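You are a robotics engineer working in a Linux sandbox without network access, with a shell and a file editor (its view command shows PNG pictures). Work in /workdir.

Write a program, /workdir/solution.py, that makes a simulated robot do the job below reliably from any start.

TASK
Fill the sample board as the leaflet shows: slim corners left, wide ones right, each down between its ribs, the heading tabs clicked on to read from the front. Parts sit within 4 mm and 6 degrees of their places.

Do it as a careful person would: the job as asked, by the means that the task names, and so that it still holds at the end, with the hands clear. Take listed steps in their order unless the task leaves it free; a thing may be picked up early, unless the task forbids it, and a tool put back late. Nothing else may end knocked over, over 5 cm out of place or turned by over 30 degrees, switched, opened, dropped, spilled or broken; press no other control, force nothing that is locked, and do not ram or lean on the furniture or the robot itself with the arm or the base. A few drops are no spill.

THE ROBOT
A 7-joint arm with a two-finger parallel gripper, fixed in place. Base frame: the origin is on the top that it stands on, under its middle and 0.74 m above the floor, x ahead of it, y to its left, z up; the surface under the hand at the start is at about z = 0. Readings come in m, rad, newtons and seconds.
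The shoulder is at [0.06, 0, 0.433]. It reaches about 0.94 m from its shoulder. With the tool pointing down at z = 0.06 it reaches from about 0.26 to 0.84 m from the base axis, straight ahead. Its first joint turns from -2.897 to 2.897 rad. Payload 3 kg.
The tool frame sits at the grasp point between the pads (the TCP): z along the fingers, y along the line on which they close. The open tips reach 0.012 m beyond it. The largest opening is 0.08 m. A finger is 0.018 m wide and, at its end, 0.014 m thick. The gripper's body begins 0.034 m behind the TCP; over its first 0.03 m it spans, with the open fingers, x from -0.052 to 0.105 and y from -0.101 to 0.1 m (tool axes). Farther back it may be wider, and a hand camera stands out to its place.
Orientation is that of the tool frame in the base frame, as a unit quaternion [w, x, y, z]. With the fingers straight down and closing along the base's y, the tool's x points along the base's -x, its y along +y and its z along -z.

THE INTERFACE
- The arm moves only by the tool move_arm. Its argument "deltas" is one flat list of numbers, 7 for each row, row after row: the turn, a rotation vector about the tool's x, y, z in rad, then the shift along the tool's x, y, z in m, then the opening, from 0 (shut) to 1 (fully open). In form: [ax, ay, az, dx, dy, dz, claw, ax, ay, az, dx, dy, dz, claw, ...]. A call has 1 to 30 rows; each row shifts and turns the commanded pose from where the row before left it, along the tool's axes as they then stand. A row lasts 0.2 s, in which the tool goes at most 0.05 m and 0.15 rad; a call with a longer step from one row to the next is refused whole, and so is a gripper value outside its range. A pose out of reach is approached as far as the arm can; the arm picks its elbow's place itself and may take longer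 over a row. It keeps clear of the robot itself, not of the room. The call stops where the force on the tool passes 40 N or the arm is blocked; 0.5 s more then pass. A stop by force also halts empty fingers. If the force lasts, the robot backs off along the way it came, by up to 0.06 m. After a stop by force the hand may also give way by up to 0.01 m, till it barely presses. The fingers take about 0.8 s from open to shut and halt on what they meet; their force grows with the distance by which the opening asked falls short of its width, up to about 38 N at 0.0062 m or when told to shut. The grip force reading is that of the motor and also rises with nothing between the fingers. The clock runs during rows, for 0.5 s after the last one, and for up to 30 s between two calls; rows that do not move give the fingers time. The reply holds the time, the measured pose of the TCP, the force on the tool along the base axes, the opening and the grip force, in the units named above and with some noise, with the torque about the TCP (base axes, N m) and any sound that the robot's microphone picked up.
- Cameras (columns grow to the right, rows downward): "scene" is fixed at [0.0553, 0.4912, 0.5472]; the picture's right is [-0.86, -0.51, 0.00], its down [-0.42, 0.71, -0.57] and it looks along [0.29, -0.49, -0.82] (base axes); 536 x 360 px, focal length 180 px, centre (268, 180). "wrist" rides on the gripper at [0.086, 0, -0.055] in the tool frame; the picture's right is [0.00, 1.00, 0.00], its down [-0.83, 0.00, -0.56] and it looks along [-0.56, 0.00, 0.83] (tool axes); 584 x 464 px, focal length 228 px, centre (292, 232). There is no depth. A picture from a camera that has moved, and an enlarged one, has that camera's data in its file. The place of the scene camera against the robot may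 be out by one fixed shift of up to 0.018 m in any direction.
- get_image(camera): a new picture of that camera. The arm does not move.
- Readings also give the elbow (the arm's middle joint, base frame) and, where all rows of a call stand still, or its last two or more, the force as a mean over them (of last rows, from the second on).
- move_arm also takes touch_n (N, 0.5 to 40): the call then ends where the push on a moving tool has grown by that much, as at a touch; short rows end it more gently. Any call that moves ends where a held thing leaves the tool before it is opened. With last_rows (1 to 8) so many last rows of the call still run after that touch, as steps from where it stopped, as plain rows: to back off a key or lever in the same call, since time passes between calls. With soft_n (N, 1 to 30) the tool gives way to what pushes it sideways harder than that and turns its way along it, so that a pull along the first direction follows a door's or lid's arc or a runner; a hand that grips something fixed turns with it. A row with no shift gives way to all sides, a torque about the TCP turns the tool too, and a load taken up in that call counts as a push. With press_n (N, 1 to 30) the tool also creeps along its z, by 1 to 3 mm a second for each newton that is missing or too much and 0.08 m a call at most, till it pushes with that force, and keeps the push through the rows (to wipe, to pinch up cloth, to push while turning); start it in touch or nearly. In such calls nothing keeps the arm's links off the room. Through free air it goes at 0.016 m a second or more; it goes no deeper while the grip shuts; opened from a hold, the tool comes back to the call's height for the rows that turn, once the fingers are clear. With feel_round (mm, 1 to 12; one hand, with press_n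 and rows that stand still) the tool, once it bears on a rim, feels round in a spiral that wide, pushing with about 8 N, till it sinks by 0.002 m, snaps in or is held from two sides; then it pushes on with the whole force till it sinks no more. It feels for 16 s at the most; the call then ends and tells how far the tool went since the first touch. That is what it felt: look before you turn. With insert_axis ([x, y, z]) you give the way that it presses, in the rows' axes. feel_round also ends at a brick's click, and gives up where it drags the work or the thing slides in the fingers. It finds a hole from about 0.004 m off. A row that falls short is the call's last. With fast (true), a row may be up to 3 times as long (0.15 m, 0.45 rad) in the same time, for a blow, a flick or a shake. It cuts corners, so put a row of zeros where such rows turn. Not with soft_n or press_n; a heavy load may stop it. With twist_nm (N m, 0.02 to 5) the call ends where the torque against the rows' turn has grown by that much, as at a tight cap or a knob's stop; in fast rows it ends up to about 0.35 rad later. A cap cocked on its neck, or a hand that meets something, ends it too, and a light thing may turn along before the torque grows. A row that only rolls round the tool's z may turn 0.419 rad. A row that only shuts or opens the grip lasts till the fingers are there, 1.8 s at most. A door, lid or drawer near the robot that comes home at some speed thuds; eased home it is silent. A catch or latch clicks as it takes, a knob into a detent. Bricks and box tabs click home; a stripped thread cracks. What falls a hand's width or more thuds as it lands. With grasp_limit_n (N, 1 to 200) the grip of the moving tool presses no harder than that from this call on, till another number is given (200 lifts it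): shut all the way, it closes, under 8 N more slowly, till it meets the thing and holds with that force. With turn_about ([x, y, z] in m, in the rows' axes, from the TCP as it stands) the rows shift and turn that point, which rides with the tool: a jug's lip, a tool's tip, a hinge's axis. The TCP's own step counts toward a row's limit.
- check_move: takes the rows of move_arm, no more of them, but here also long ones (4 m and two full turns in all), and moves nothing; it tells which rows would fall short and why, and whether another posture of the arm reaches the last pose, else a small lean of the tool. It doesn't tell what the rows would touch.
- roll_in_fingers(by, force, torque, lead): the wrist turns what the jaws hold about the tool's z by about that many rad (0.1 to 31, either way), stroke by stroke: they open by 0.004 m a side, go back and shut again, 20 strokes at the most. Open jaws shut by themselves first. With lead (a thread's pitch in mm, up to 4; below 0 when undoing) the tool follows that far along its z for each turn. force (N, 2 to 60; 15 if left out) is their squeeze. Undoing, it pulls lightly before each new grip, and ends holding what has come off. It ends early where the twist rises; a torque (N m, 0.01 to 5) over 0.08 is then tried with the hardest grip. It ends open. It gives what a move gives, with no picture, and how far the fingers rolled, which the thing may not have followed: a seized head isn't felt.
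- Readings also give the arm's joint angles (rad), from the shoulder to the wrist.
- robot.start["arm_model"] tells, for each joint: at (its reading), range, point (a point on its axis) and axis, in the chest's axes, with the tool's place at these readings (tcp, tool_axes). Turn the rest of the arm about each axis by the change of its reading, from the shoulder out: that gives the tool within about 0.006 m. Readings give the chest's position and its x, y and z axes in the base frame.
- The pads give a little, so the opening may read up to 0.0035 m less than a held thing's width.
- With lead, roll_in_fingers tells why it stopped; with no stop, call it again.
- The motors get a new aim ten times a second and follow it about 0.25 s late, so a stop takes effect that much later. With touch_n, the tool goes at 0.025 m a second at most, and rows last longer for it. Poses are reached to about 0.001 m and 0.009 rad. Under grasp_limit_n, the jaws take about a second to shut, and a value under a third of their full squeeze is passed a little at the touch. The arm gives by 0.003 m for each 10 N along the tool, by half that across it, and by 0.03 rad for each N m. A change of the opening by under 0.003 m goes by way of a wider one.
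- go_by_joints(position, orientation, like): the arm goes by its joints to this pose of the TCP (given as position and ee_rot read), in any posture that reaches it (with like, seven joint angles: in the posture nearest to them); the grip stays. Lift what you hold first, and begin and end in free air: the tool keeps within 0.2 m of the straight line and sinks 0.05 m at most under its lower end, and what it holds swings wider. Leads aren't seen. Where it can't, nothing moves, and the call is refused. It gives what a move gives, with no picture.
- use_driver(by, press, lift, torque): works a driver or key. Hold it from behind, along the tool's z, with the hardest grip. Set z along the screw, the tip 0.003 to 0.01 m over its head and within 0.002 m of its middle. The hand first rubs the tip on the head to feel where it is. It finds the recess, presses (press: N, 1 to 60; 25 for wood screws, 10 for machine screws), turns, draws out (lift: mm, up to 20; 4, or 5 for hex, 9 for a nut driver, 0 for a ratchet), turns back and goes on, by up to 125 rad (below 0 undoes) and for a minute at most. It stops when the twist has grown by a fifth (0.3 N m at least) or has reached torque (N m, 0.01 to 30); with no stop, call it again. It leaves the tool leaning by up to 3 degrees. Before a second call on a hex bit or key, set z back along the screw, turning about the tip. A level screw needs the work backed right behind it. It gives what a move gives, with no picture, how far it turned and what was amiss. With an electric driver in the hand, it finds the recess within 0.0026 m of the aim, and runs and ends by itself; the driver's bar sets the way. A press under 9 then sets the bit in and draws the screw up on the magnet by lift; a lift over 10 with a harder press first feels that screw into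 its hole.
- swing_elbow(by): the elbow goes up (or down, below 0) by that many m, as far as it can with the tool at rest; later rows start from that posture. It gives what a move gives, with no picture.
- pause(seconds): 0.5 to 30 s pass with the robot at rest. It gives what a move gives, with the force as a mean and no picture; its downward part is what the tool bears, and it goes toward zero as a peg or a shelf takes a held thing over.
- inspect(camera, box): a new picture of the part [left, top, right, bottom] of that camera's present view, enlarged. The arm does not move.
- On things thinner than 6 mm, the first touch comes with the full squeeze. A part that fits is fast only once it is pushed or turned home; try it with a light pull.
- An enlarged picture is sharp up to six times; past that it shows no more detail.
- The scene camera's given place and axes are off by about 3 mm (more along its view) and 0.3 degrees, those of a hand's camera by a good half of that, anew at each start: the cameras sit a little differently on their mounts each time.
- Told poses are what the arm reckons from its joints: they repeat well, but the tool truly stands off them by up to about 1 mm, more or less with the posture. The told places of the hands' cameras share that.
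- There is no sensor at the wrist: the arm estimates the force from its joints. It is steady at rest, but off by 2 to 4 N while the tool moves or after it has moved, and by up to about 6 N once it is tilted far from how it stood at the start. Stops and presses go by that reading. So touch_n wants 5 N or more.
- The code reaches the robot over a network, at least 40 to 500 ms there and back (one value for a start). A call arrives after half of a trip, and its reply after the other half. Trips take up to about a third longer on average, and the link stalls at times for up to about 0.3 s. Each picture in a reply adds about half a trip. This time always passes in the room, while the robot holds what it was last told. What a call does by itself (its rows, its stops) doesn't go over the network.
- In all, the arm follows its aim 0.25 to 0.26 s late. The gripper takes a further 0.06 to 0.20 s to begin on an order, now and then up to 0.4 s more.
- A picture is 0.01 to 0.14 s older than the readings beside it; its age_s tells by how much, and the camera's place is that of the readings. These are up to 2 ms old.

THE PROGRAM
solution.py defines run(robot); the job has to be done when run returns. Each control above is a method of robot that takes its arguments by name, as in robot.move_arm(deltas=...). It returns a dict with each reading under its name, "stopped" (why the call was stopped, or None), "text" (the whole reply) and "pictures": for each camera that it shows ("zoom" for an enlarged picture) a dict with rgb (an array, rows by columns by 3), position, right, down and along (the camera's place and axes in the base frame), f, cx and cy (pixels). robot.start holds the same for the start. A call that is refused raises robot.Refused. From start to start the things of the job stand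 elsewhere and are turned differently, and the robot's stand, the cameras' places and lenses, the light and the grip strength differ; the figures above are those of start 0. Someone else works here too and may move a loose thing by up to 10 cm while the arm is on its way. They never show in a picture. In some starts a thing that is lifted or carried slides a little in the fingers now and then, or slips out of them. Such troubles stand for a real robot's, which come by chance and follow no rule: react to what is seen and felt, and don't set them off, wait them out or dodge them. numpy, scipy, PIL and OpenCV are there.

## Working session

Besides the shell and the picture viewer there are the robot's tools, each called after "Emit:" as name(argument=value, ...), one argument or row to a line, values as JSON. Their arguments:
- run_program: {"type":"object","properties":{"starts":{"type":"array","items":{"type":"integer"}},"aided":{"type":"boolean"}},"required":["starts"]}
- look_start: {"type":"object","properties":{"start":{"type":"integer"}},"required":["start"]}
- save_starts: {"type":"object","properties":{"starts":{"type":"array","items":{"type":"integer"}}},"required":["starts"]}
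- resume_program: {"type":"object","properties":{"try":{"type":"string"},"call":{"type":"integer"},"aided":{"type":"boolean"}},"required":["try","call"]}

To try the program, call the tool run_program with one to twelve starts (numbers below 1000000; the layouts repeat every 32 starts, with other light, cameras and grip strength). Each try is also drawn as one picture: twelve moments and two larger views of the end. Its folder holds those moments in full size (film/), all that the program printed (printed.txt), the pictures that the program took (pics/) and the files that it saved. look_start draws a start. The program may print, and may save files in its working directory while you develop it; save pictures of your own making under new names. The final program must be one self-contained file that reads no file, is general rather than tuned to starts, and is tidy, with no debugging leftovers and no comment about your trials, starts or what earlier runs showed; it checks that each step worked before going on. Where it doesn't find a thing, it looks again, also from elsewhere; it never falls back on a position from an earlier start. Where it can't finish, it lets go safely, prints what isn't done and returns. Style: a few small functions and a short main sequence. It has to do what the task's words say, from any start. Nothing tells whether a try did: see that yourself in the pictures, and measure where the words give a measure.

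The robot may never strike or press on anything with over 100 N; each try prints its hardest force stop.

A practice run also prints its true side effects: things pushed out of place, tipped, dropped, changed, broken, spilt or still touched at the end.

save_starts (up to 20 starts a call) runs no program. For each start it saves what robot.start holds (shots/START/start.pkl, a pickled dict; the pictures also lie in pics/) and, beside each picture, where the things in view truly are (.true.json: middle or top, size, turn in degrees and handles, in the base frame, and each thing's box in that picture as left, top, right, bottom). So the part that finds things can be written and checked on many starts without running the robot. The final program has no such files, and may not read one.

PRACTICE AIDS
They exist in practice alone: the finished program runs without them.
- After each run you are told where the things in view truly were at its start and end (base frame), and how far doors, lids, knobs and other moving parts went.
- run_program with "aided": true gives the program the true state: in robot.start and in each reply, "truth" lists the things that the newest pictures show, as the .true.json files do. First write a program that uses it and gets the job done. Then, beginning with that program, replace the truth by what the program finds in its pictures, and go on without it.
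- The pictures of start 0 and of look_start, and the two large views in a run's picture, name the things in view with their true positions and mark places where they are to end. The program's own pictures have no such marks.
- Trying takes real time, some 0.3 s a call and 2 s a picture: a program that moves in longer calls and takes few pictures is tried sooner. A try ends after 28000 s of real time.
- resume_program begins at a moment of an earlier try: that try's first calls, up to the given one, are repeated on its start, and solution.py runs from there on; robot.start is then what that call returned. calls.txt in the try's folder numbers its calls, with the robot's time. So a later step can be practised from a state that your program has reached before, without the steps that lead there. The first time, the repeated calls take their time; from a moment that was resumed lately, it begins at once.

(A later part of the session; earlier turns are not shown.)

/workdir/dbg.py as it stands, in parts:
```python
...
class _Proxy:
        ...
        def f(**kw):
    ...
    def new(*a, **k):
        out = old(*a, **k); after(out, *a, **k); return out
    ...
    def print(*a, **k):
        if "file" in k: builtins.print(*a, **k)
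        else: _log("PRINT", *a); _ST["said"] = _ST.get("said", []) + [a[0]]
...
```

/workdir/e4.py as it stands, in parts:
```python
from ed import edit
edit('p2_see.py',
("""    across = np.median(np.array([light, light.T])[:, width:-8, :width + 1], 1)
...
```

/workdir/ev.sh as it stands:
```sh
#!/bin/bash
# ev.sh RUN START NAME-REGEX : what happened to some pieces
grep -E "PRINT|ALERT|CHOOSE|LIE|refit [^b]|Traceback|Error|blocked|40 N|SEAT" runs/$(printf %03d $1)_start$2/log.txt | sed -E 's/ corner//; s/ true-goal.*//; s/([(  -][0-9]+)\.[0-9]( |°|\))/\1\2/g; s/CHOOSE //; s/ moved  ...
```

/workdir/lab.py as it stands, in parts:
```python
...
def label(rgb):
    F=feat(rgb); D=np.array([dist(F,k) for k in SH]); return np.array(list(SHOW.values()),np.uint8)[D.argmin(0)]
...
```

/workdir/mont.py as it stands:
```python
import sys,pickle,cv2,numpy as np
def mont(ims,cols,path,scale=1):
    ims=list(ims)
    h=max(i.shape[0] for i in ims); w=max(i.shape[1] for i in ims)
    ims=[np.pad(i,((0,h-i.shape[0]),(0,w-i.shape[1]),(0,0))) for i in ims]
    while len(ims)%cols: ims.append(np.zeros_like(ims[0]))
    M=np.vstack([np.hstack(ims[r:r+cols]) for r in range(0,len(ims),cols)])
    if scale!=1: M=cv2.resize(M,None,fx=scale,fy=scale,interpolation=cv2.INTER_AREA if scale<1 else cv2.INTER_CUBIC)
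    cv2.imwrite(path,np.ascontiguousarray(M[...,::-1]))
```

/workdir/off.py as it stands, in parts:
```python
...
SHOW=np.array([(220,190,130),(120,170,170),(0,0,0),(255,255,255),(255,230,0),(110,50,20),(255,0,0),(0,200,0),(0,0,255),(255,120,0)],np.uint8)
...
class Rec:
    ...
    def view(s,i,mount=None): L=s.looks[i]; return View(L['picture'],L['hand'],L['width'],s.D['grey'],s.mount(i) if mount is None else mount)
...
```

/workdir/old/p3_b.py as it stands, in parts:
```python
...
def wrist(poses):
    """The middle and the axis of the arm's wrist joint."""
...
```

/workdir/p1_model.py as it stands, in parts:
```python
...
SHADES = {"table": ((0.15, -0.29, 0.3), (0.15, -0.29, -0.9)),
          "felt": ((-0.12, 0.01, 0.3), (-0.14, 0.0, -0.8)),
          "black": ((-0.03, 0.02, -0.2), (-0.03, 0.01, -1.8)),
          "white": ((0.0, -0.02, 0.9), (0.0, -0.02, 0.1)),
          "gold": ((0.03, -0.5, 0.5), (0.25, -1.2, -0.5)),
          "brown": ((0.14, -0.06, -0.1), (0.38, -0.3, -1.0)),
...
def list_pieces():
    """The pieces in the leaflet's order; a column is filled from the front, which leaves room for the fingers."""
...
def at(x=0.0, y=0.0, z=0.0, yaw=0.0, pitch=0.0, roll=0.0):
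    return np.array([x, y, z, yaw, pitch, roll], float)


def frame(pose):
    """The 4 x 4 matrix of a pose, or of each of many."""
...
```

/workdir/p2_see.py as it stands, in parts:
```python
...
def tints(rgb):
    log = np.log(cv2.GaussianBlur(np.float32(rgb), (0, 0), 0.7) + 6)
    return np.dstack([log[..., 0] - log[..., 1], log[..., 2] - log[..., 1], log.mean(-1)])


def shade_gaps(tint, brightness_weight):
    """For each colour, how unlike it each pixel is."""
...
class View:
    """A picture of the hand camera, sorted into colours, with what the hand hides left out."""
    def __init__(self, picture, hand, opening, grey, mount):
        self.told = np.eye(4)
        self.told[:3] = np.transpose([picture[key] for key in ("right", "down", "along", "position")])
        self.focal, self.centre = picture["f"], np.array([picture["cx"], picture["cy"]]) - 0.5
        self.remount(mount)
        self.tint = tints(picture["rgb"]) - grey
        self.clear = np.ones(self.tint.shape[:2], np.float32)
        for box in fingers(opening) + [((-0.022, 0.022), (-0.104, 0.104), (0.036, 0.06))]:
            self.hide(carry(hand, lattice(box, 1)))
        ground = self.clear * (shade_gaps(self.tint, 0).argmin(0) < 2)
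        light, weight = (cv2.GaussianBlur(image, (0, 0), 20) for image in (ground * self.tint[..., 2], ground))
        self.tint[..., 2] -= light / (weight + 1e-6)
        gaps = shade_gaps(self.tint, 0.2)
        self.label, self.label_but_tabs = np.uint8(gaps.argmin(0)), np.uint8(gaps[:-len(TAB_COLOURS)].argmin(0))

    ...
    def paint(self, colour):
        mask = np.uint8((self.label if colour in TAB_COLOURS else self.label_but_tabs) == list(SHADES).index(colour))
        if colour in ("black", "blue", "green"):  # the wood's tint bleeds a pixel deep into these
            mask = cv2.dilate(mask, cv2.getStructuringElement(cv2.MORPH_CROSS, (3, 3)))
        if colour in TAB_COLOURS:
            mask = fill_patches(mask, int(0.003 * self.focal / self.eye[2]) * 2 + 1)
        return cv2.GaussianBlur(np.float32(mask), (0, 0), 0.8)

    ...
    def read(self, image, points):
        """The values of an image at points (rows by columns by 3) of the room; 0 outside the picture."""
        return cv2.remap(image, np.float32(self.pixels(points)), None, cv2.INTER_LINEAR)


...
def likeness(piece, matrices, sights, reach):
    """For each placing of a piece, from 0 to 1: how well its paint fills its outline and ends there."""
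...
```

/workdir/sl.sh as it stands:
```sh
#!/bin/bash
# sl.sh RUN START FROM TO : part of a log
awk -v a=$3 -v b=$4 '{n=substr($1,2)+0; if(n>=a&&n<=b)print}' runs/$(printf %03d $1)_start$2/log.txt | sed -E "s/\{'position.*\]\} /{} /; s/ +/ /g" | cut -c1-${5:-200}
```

View /workdir/v/a.png

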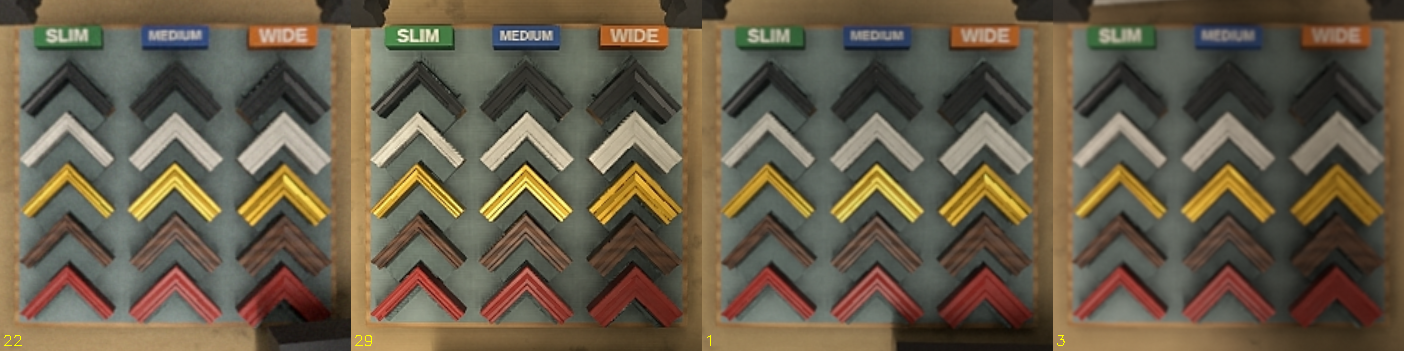

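```bash
cd /workdir && ./sl.sh 28 22 360 376 170 | grep -v go_by; echo; ./sl.sh 28 16 196 204 190 | grep -v go_by; ./ev.sh 28 16 140 | grep -E "medium (white|black)"; echo; grep -E "held " runs/028_start2/log.txt | head -2 | cut -c1-200; echo; ./ev.sh 28 3 140 | grep -E "medium white"; grep -E "FOUND" runs/028_start3/log.txt | tail -2 | cut -c1-420
```

```text
[360] move_arm 3 [173.1, 184.8, 72.6] w0.0 F [1.0, 1.0, -2.0] q4 2.84 side -63 t563 
[361] move_arm 1 [173.6, 185.9, 76.4] w0.0 F [1.0, 2.0, -2.0] q4 2.84 side -61 t564 
[361] CHOOSE wide brown corner up at (587.0 663.1 0.0 108.3°) grasp (11.0 58.8 17.1 90.0° 17° 0°) w 0.022 to (150.0 500.0 0.0 129.6°)
[364] move_arm 1 [243.0, 298.6, 75.9] w35.0 F [1.0, 3.0, -2.0] q4 2.53 side -57 t569 
[372] refit wide brown corner pic 56 score 0.94 moved (-0.8 0.0 0.0 -0.9°) err (0.5 0.3 0.0 -0.6°) true-goal None
[373] move_arm 2 {'touch_n': 8} [527.2, 655.6, 17.1] w35.0 F [-0.0, -1.0, -1.0] q4 0.74 side 12 t585 
[374] move_arm 1 [527.3, 655.6, 17.4] w0.0 F [0.0, -1.0, -1.0] q4 0.74 side 12 t587 
[375] move_arm 1 [527.3, 655.6, 17.4] w35.0 F [-0.0, -1.0, -1.0] q4 0.74 side 12 t588 
[375] PRINT Trying again: the fingers missed the wide brown corner.
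[376] move_arm 5 [527.5, 656.2, 84.6] w35.0 F [0.0, -2.0, 0.0] q4 1.00 side 15 t590 

[196] move_arm 8 {'touch_n': 8} [339.8, 262.6, 32.7] w65.1 F [-1.0, -0.0, 2.0] q4 2.60 side -4 t263 
[196] SEAT medium gold corner True (0.0 0.3 0.7 0.1°) False
[197] move_arm 1 [339.8, 262.6, 31.4] w74.1 F [-0.0, 1.0, -1.0] q4 2.59 side -4 t264 
[198] move_arm 2 [340.0, 262.7, 59.4] w74.1 F [-1.0, 1.0, -2.0] q4 2.64 side -5 t265 
[199] refit medium gold corner pic 34 score 0.90 moved (1.3 -0.5 0.0 -1.4°) err (0.9 -1.3 0.0 -0.9°) true-goal (0.4 0.8 0.0 -0.5°)
[199] CHOOSE medium white corner up at (207.6 467.8 0.0 101.4°) grasp (33.0 8.5 18.0 -90.0°) w 0.066 to goal
[200] move_arm 1 [340.0, 262.7, 59.2] w79.1 F [-1.0, 0.0, -2.0] q4 2.64 side -5 t266 
[204] refit medium white corner pic 35 score 0.03 moved (-21.0 -7.2 0.0 7.2°) err (40.0 47.5 0.0 6.6°) true-goal None
[204] PRINT Trying again: the medium white corner is not where it was.
[199] medium white up at (207 467.8 0 101.4°) grasp (33 8.5 18 -90°) w 0.066 to goal
[204] refit medium white pic 35 score 0.03 err (40 47.5 0 6.6°)
[204] PRINT Trying again: the medium white is not where it was.
[251] medium white up at (146 412.1 0 100.8°) grasp (33 8.5 18 -90°) w 0.066 to goal
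[259] refit medium white pic 46 score 0.93 err (0 -0 0.0 -0°)
[268] SEAT medium white True (0 0.8 0 0.1°) False
[271] refit medium white pic 48 score 0.95 err (2 -1 0.0 -2°)
[271] medium black up at (234 -132 0.0 168°) grasp (29 8.5 16 0.0° -14° 0°) w 0.017 to (325 -125 0.0 134°)
[281] refit medium black pic 49 score 0.35 err (0 0.8 0 -0°)
[295] refit medium black pic 50 score 0.30 err (0 -0 0.0 -1°)
[295] PRINT Trying again: the medium black is not where it was.
[343] medium black up at (325 -125 0.0 134°) grasp (33 8.5 18 -90°) w 0.066 to goal
[350] refit medium black pic 61 score 0.75 err (-0 0.4 0 -0°)
[361] SEAT medium black True (0 0.6 -0 0.1°) False
[364] refit medium black pic 63 score 0.82 err (0 0.0 0 -1°)

[55] held  slim red corner pic 12 score 0.00 moved (4.5 0.0 0.0 0.0°) err (-4.3 -49.3 2.9 -80.2° -144° -0°) true-goal (7.8 52.6 25.0 80.3° 144° 0°)
[60]   move_arm 2 {'touch_n': 8} [441.4, 552.7, 17.9] w0.0 F [-1.0, 1.0, -1.0] q4 1.53 side -1 t97 stopped in row 2: the held thing left the tool 

[262] medium white up at (471 51.0 0 65.3°) grasp (33 8.5 18 -90°) w 0.066 to goal
[267] refit medium white pic 46 score 0.95 err (-0 -0 0.0 -0°)
[276] SEAT medium white True (0 -0 1.3 0° 0° -0°) False
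[279] refit medium white pic 48 score 0.95 err (-0 -2 -0 -1°)
[611] stroke medium white at (388 -212 18.0 85°) (375 -197 49.1 -49° 17° 0°) (375 -196 45.1 -49° 17° -0°) 0.0
[619] SEAT medium white True (0 -1 1.0 0°) False
[611] FOUND slim red:=; slim brown:=; slim gold:=; slim white:=; slim black:=; medium red:=; medium brown:=; medium gold:=; medium white:(388.2 -212.2 18.0 85.4°); medium black:=; wide red:=; wide brown:=; wide gold:=; wide white:=; wide black:=; slim tab:=; medium tab:=; wide tab:=
[666] FOUND slim red:=; slim brown:=; slim gold:=; slim white:=; slim black:=; medium red:=; medium brown:=; medium gold:=; medium white:=; medium black:=; wide red:=; wide brown:=; wide gold:=; wide white:=; wide black:=; slim tab:=; medium tab:=; wide tab:=
```

```bash
cd /workdir && ./ev.sh 28 22 140 | grep -E "wide brown" | head -6; ./sl.sh 28 2 42 62 170; ./ev.sh 28 2 140 | grep -E "slim red" | tail -n +4; python - <<'E'
from PIL import Image
import glob
def pic(d,n): return Image.open(sorted(glob.glob(f'runs/{d}/pics/*wrist.png'))[n]).convert('RGB')
ims=[pic('028_start16',49),pic('028_start16',50),pic('028_start2',12)]
m=Image.new('RGB',(584*3,464))
for i,a in enumerate(ims): m.paste(a,(584*i,0))
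m.save('v/a.png')
E
```

```text
[361] wide brown up at (587 663.1 0 108.3°) grasp (11 58.8 17 90.0° 17° 0°) w 0.022 to (150 500.0 0 129.6°)
[372] refit wide brown pic 56 score 0.94 err (0 0.3 0 -0°)
[375] PRINT Trying again: the fingers missed the wide brown.
[426] wide brown up at (651 642.1 0 106.9°) grasp (11 60.1 17 90.0° 32° 0°) w 0.022 to (150 500.0 0 129.6°)
[438] refit wide brown pic 67 score 0.97 err (0 0.5 0 -0°)
[453] refit wide brown pic 68 score 0.99 err (0 0.7 0 -0°)
[42] go_by_joints 0 [433.0, 98.4, 209.9] w80.1 F [1.0, -2.0, -0.0] q4 2.52 side 2 t71 
[43] go_by_joints 0 [450.7, 218.5, 159.9] w80.1 F [1.0, -0.0, 0.0] q4 2.39 side -5 t72 
[44] go_by_joints 0 [451.3, 372.8, 110.0] w80.1 F [1.0, 0.0, -0.0] q4 2.12 side -6 t74 
[45] go_by_joints 0 [442.6, 552.6, 60.0] w80.1 F [0.0, -1.0, -1.0] q4 1.60 side -1 t76 
[46] go_by_joints 0 [441.6, 553.7, 60.2] w80.1 F [0.0, 0.0, -2.0] q4 1.60 side -1 t78 
[47] refit slim red corner pic 11 score 0.95 moved (-0.2 -0.2 0.0 0.0°) err (0.1 -0.5 0.0 -0.1°) true-goal None
[48] move_arm 2 {'touch_n': 8} [441.6, 553.7, 18.0] w80.1 F [2.0, -2.0, 1.0] q4 1.53 side -2 t80 
[49] move_arm 1 [441.6, 553.5, 17.7] w65.3 F [2.0, -2.0, 1.0] q4 1.53 side -2 t82 
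[50] move_arm 3 [441.3, 553.9, 60.1] w65.3 F [-0.0, 1.0, 0.0] q4 1.60 side -2 t83 
[51] go_by_joints 0 [372.6, 513.9, 60.7] w64.7 F [1.0, 2.0, 1.0] q4 1.92 side -1 t85 
[52] go_by_joints 0 [308.4, 468.5, 63.1] w68.1 F [-3.0, 0.0, 6.0] q4 2.19 side 1 t86 
[53] go_by_joints 0 [253.9, 419.0, 59.7] w65.3 F [-1.0, 0.0, -0.0] q4 2.41 side 2 t88 
[54] go_by_joints 0 [254.0, 419.1, 59.8] w65.3 F [-1.0, 0.0, -0.0] q4 2.41 side 2 t89 
[55] held slim red corner pic 12 score 0.00 moved (4.5 0.0 0.0 0.0°) err (-4.3 -49.3 2.9 -80.2° -144° -0°) true-goal (7.8 52.6 25.0 80.3° 144° 0°)
[56] go_by_joints 0 [309.2, 467.9, 59.7] w65.3 F [0.0, 0.0, 0.0] q4 2.19 side 0 t91 
[57] go_by_joints 0 [372.2, 512.8, 60.0] w65.3 F [0.0, -2.0, -0.0] q4 1.93 side -3 t92 
[58] go_by_joints 0 [441.1, 553.7, 60.2] w65.3 F [-1.0, -0.0, 0.0] q4 1.61 side -1 t94 
[59] go_by_joints 0 [441.0, 553.7, 60.4] w65.3 F [-1.0, -0.0, 0.0] q4 1.61 side -0 t94 
[60] move_arm 2 {'touch_n': 8} [441.4, 552.7, 17.9] w0.0 F [-1.0, 1.0, -1.0] q4 1.53 side -1 t97 stopped in row 2: the held thing left the tool 
[60] PRINT Trying again: the slim red corner has slid in the fingers.
[61] move_arm 5 [441.2, 552.6, 84.1] w0.0 F [0.0, 1.0, 1.0] q4 1.64 side -2 t99 
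[62] move_arm 1 [441.3, 552.8, 84.2] w79.6 F [0.0, 1.0, 1.0] q4 1.64 side -2 t100 
[106] slim red up at (449 559.6 0 26.6°) grasp (36 6.0 15 14.3°) w 0.012 to (175 450.0 0 131.6°)
[114] refit slim red pic 23 score 0.98 err (-16 -51 0.0 179° -180° 0°)
[114] LIE slim red over
[119] slim red over at (448 561.1 0 26.1°) grasp (36 6.0 15 -165°) w 0.012 to (175 500.0 0 176.6°)
[126] refit slim red pic 24 score 0.80 err (-16 -53 0.0 179° -180° 0°)
[126] LIE slim red over
[142] refit slim red pic 25 score 0.85 err (42 34.9 0 179.5° -180° 0°)
[142] LIE slim red over
[145] slim red over at (177 498.7 0 175.5°) grasp (60 6.0 18 0.0° 46° 0°) w 0.012 to (177 498.7 0 175.5°)
[151] refit slim red pic 26 score 0.94 err (42 35.1 0 -179° -180° 0°)
[151] LIE slim red over
[168] topple slim red at (99 465.7 0 -94°) (59 468.9 52 175.5°) (129 463.4 52 175.5°)
[218] slim red up at (110 503.1 0 -93°) grasp (6 33.0 18 -180°) w 0.066 to goal
[225] refit slim red pic 37 score 0.89 err (0 -0 0.0 -0°)
[235] SEAT slim red True (-0 -0 0.0 -0°) False
[238] refit slim red pic 39 score 0.97 err (1 0.6 0 1.8°)
```

View /workdir/v/a.png

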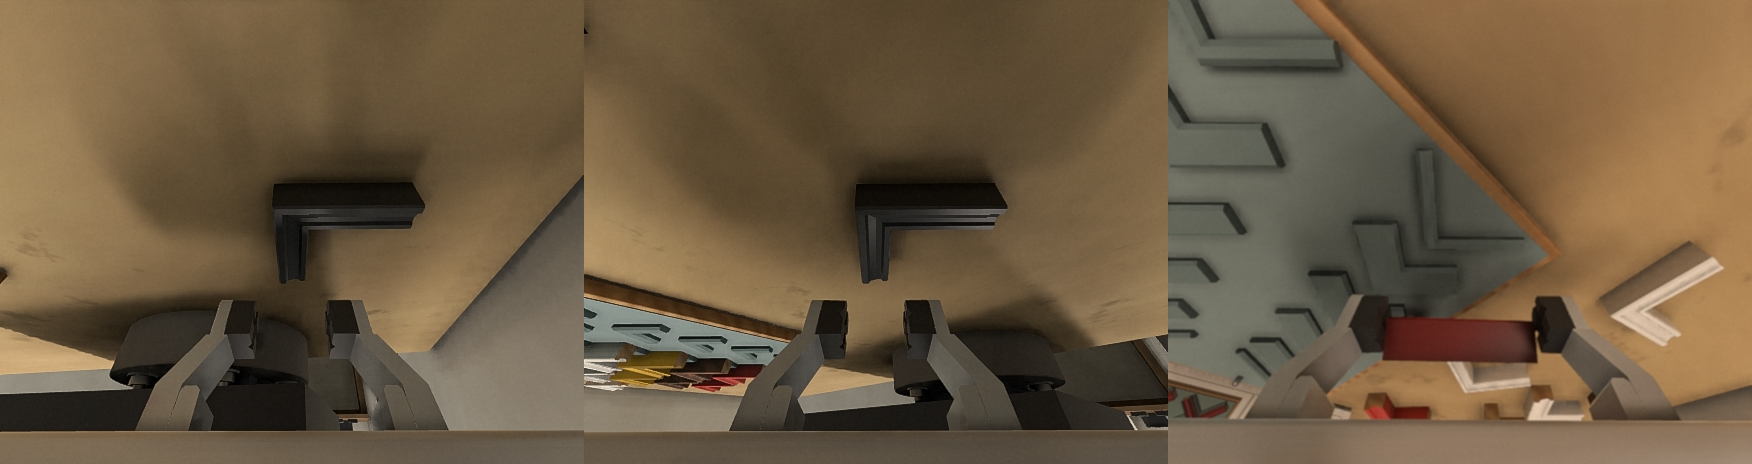

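```bash
cd /workdir && cat > t38.py <<'E'
from off import *
import json
from PIL import Image
def load(d,n):
    fs=sorted(glob.glob(f'runs/{d}/pics/*wrist.png')); f=fs[n]; J=json.load(open(f[:-3]+'json')); J['rgb']=np.array(Image.open(f).convert('RGB'))
    grey=np.median(tints(np.array(Image.open(fs[1]).convert('RGB')))[-10:],(0,1))
    return View(J,frame(at(0,0,5)),.03,grey,np.zeros(6)),J['rgb']
if __name__=='__main__':
    ims=[]
    for n in (49,50):
        v,rgb=load('028_start16',n); s=np.s_[160:300,250:450]
        ims+=[cv2.resize(np.uint8(np.clip(rgb[s]*2.,0,255)),None,fx=2,fy=2,interpolation=0),cv2.resize(SHOW[v.label[s]],None,fx=2,fy=2,interpolation=0)]
        for y in (178,186,192,198,204,212,220): print(n,y,rgb[y,340],v.tint[y,340].round(2),list(SHADES)[v.label[y,340]])
    mont(ims,4,'v/a.png')
E
python t38.py
```

```text
49 178 [36 28 16] [ 0.16 -0.36 -0.14] table
49 186 [15 12  7] [ 0.11 -0.25 -0.7 ] table
49 192 [18 15 11] [ 0.1  -0.15 -0.39] brown
49 198 [23 19 14] [ 0.08 -0.17 -0.23] brown
49 204 [19 17 12] [ 0.02 -0.15 -0.26] brown
49 212 [44 43 40] [-0.03  0.    0.23] white
49 220 [55 54 51] [-0.02  0.02  0.11] white
50 178 [33 25 15] [ 0.17 -0.34 -0.06] table
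50 186 [10  7  3] [ 0.16 -0.23 -0.81] table
50 192 [15 11  6] [ 0.15 -0.26 -0.39] table
50 198 [17 13  8] [ 0.12 -0.24 -0.29] table
50 204 [17 14  9] [ 0.11 -0.19 -0.27] table
50 212 [49 47 44] [-0.01  0.02  0.54] white
50 220 [47 46 43] [-0.02  0.02  0.21] white
```

View /workdir/v/a.png

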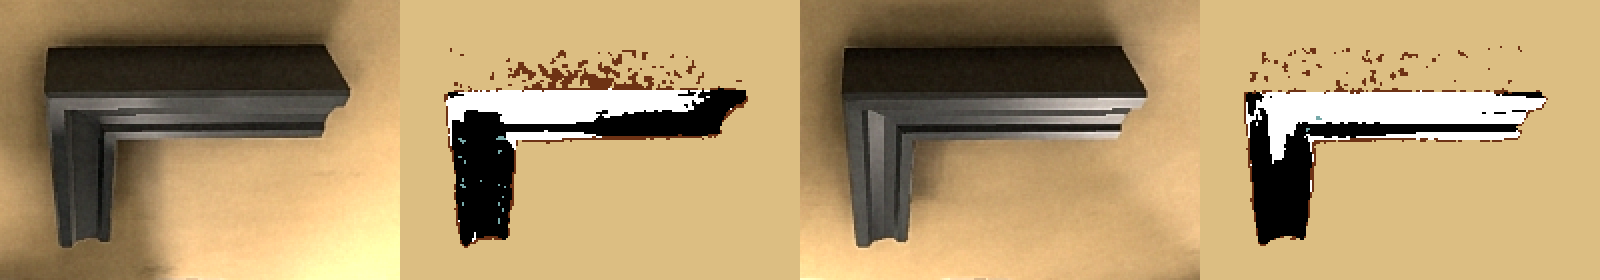

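```bash
cd /workdir && cat > t39.py <<'E'
from off import *
src=open('p2_see.py').read(); k=float(sys.argv[1])
if k: exec(src.replace("ground = self.clear * (shade_gaps(self.tint, 0).argmin(0) < 2)","ground = self.clear * (shade_gaps(self.tint, 0).argmin(0) < 2) * np.exp(%f * self.tint[..., 2])"%k))
P={p.name:p for p in list_pieces()}; res={}
for run,s in [(28,22),(28,29),(28,1),(28,3),(21,10),(21,5),(21,23),(21,26),(19,13),(19,19),(19,20),(19,21)]:
    R=Rec(run,s)
    for i,F in R.fits.items():
        if F['piece'] not in P or F['score']<.2: continue
        p=P[F['piece']]
        if p.colour not in ('black','white') and i%4: continue
        v=R.view(i); res.setdefault(p.colour,[]).append(likeness(p,F['M'][None],[(v,v.paint(p.colour))],.003)[0])
for c,a in res.items(): print(k,c,len(a),'mean %.2f'%np.mean(a),np.sort(a)[:7].round(2))
E
(python t39.py 0 > /tmp/a.txt; python t39.py 2 >> /tmp/a.txt) & python t39.py 1 > /tmp/b.txt; wait; cat /tmp/a.txt /tmp/b.txt | sort -k2,2 -k1,1 | grep -E "black|white|brown|gold|red"
```

```text
0.0 black 117 mean 0.78 [0.28 0.48 0.5  0.55 0.58 0.61 0.62]
1.0 black 117 mean 0.78 [0.28 0.48 0.5  0.55 0.58 0.61 0.62]
2.0 black 117 mean 0.78 [0.28 0.48 0.5  0.55 0.58 0.61 0.62]
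0.0 brown 28 mean 0.90 [0.73 0.78 0.83 0.84 0.84 0.85 0.86]
1.0 brown 28 mean 0.90 [0.73 0.78 0.83 0.84 0.84 0.85 0.86]
2.0 brown 28 mean 0.90 [0.73 0.78 0.83 0.84 0.84 0.85 0.86]
0.0 gold 24 mean 0.94 [0.82 0.86 0.86 0.88 0.89 0.91 0.92]
1.0 gold 24 mean 0.94 [0.82 0.86 0.86 0.88 0.89 0.91 0.92]
2.0 gold 24 mean 0.94 [0.82 0.86 0.86 0.88 0.89 0.91 0.92]
0.0 red 37 mean 0.94 [0.36 0.84 0.85 0.89 0.89 0.89 0.91]
1.0 red 37 mean 0.94 [0.36 0.84 0.85 0.89 0.89 0.89 0.91]
2.0 red 37 mean 0.94 [0.36 0.84 0.85 0.89 0.89 0.89 0.91]
0.0 white 112 mean 0.86 [0.35 0.44 0.45 0.46 0.57 0.61 0.62]
1.0 white 112 mean 0.86 [0.35 0.44 0.45 0.46 0.57 0.61 0.62]
2.0 white 112 mean 0.86 [0.35 0.44 0.45 0.46 0.57 0.61 0.62]
```

```bash
cd /workdir && python - <<'E'
s=open('t39.py').read()
s=s.replace('''self.tint[..., 2])"%k))''','''self.tint[..., 2])"%k),sys.modules['off'].__dict__)''')
open('t39.py','w').write(s)
E
python t39.py 2 > /tmp/a.txt & python t39.py 1 > /tmp/b.txt; wait; cat /tmp/a.txt /tmp/b.txt | sort -k2,2 -k1,1 | grep -E "black|white|brown|gold|red"
```

```text
1.0 black 117 mean 0.82 [0.31 0.59 0.68 0.7  0.71 0.72 0.72]
2.0 black 117 mean 0.83 [0.34 0.6  0.7  0.71 0.72 0.72 0.73]
1.0 brown 28 mean 0.90 [0.73 0.77 0.83 0.83 0.83 0.84 0.84]
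2.0 brown 28 mean 0.90 [0.71 0.78 0.82 0.83 0.83 0.83 0.83]
1.0 gold 24 mean 0.94 [0.82 0.86 0.86 0.88 0.89 0.91 0.92]
2.0 gold 24 mean 0.94 [0.82 0.86 0.86 0.88 0.89 0.91 0.92]
1.0 red 37 mean 0.94 [0.36 0.84 0.85 0.89 0.89 0.9  0.91]
2.0 red 37 mean 0.94 [0.36 0.83 0.85 0.89 0.89 0.9  0.91]
1.0 white 112 mean 0.84 [0.32 0.33 0.44 0.45 0.52 0.52 0.55]
2.0 white 112 mean 0.83 [0.31 0.33 0.41 0.41 0.44 0.44 0.5 ]
```

```bash
cd /workdir && python - <<'E'
s=open('t39.py').read()
s=s.replace("        if p.colour not in ('black','white') and i%4: continue\n","        if p.colour not in ('black','white'): continue\n")
s=s.replace("v=R.view(i); res.setdefault(p.colour,[]).append(likeness(p,F['M'][None],[(v,v.paint(p.colour))],.003)[0])",
"""v=R.view(i); a=likeness(p,F['M'][None],[(v,v.paint(p.colour))],.003)[0]
        L=v.label_but_tabs; L[(L==2)|(L==3)]=list(SHADES).index(p.colour); b=likeness(p,F['M'][None],[(v,v.paint(p.colour))],.003)[0]
        res.setdefault(p.colour,[]).append(b)
        if min(a,b)<.5: print(run,s,i,p.name,F['held'],'%.2f %.2f'%(a,b))""")
open('t40.py','w').write(s)
E
python t40.py 0 > /tmp/a.txt & python t40.py 1 > /tmp/b.txt; wait; cat /tmp/a.txt /tmp/b.txt
```

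```text
28 1 21 slim white corner True 0.35 0.76
28 1 36 medium white corner True 0.44 0.78
28 3 76 wide black corner True 0.48 0.94
28 3 77 wide black corner False 0.50 0.76
21 10 39 medium black corner False 0.28 0.31
19 13 32 slim white corner True 0.45 0.97
19 13 35 slim white corner True 0.46 0.90
0.0 white 112 mean 0.92 [0.74 0.76 0.76 0.77 0.78 0.78 0.78]
0.0 black 117 mean 0.83 [0.31 0.57 0.64 0.68 0.7  0.7  0.71]
28 1 21 slim white corner True 0.33 0.76
28 1 36 medium white corner True 0.32 0.78
21 10 39 medium black corner False 0.31 0.32
19 13 32 slim white corner True 0.44 0.97
19 13 35 slim white corner True 0.45 0.90
1.0 white 112 mean 0.92 [0.73 0.75 0.76 0.76 0.77 0.77 0.78]
1.0 black 117 mean 0.83 [0.32 0.57 0.65 0.69 0.71 0.71 0.71]
```

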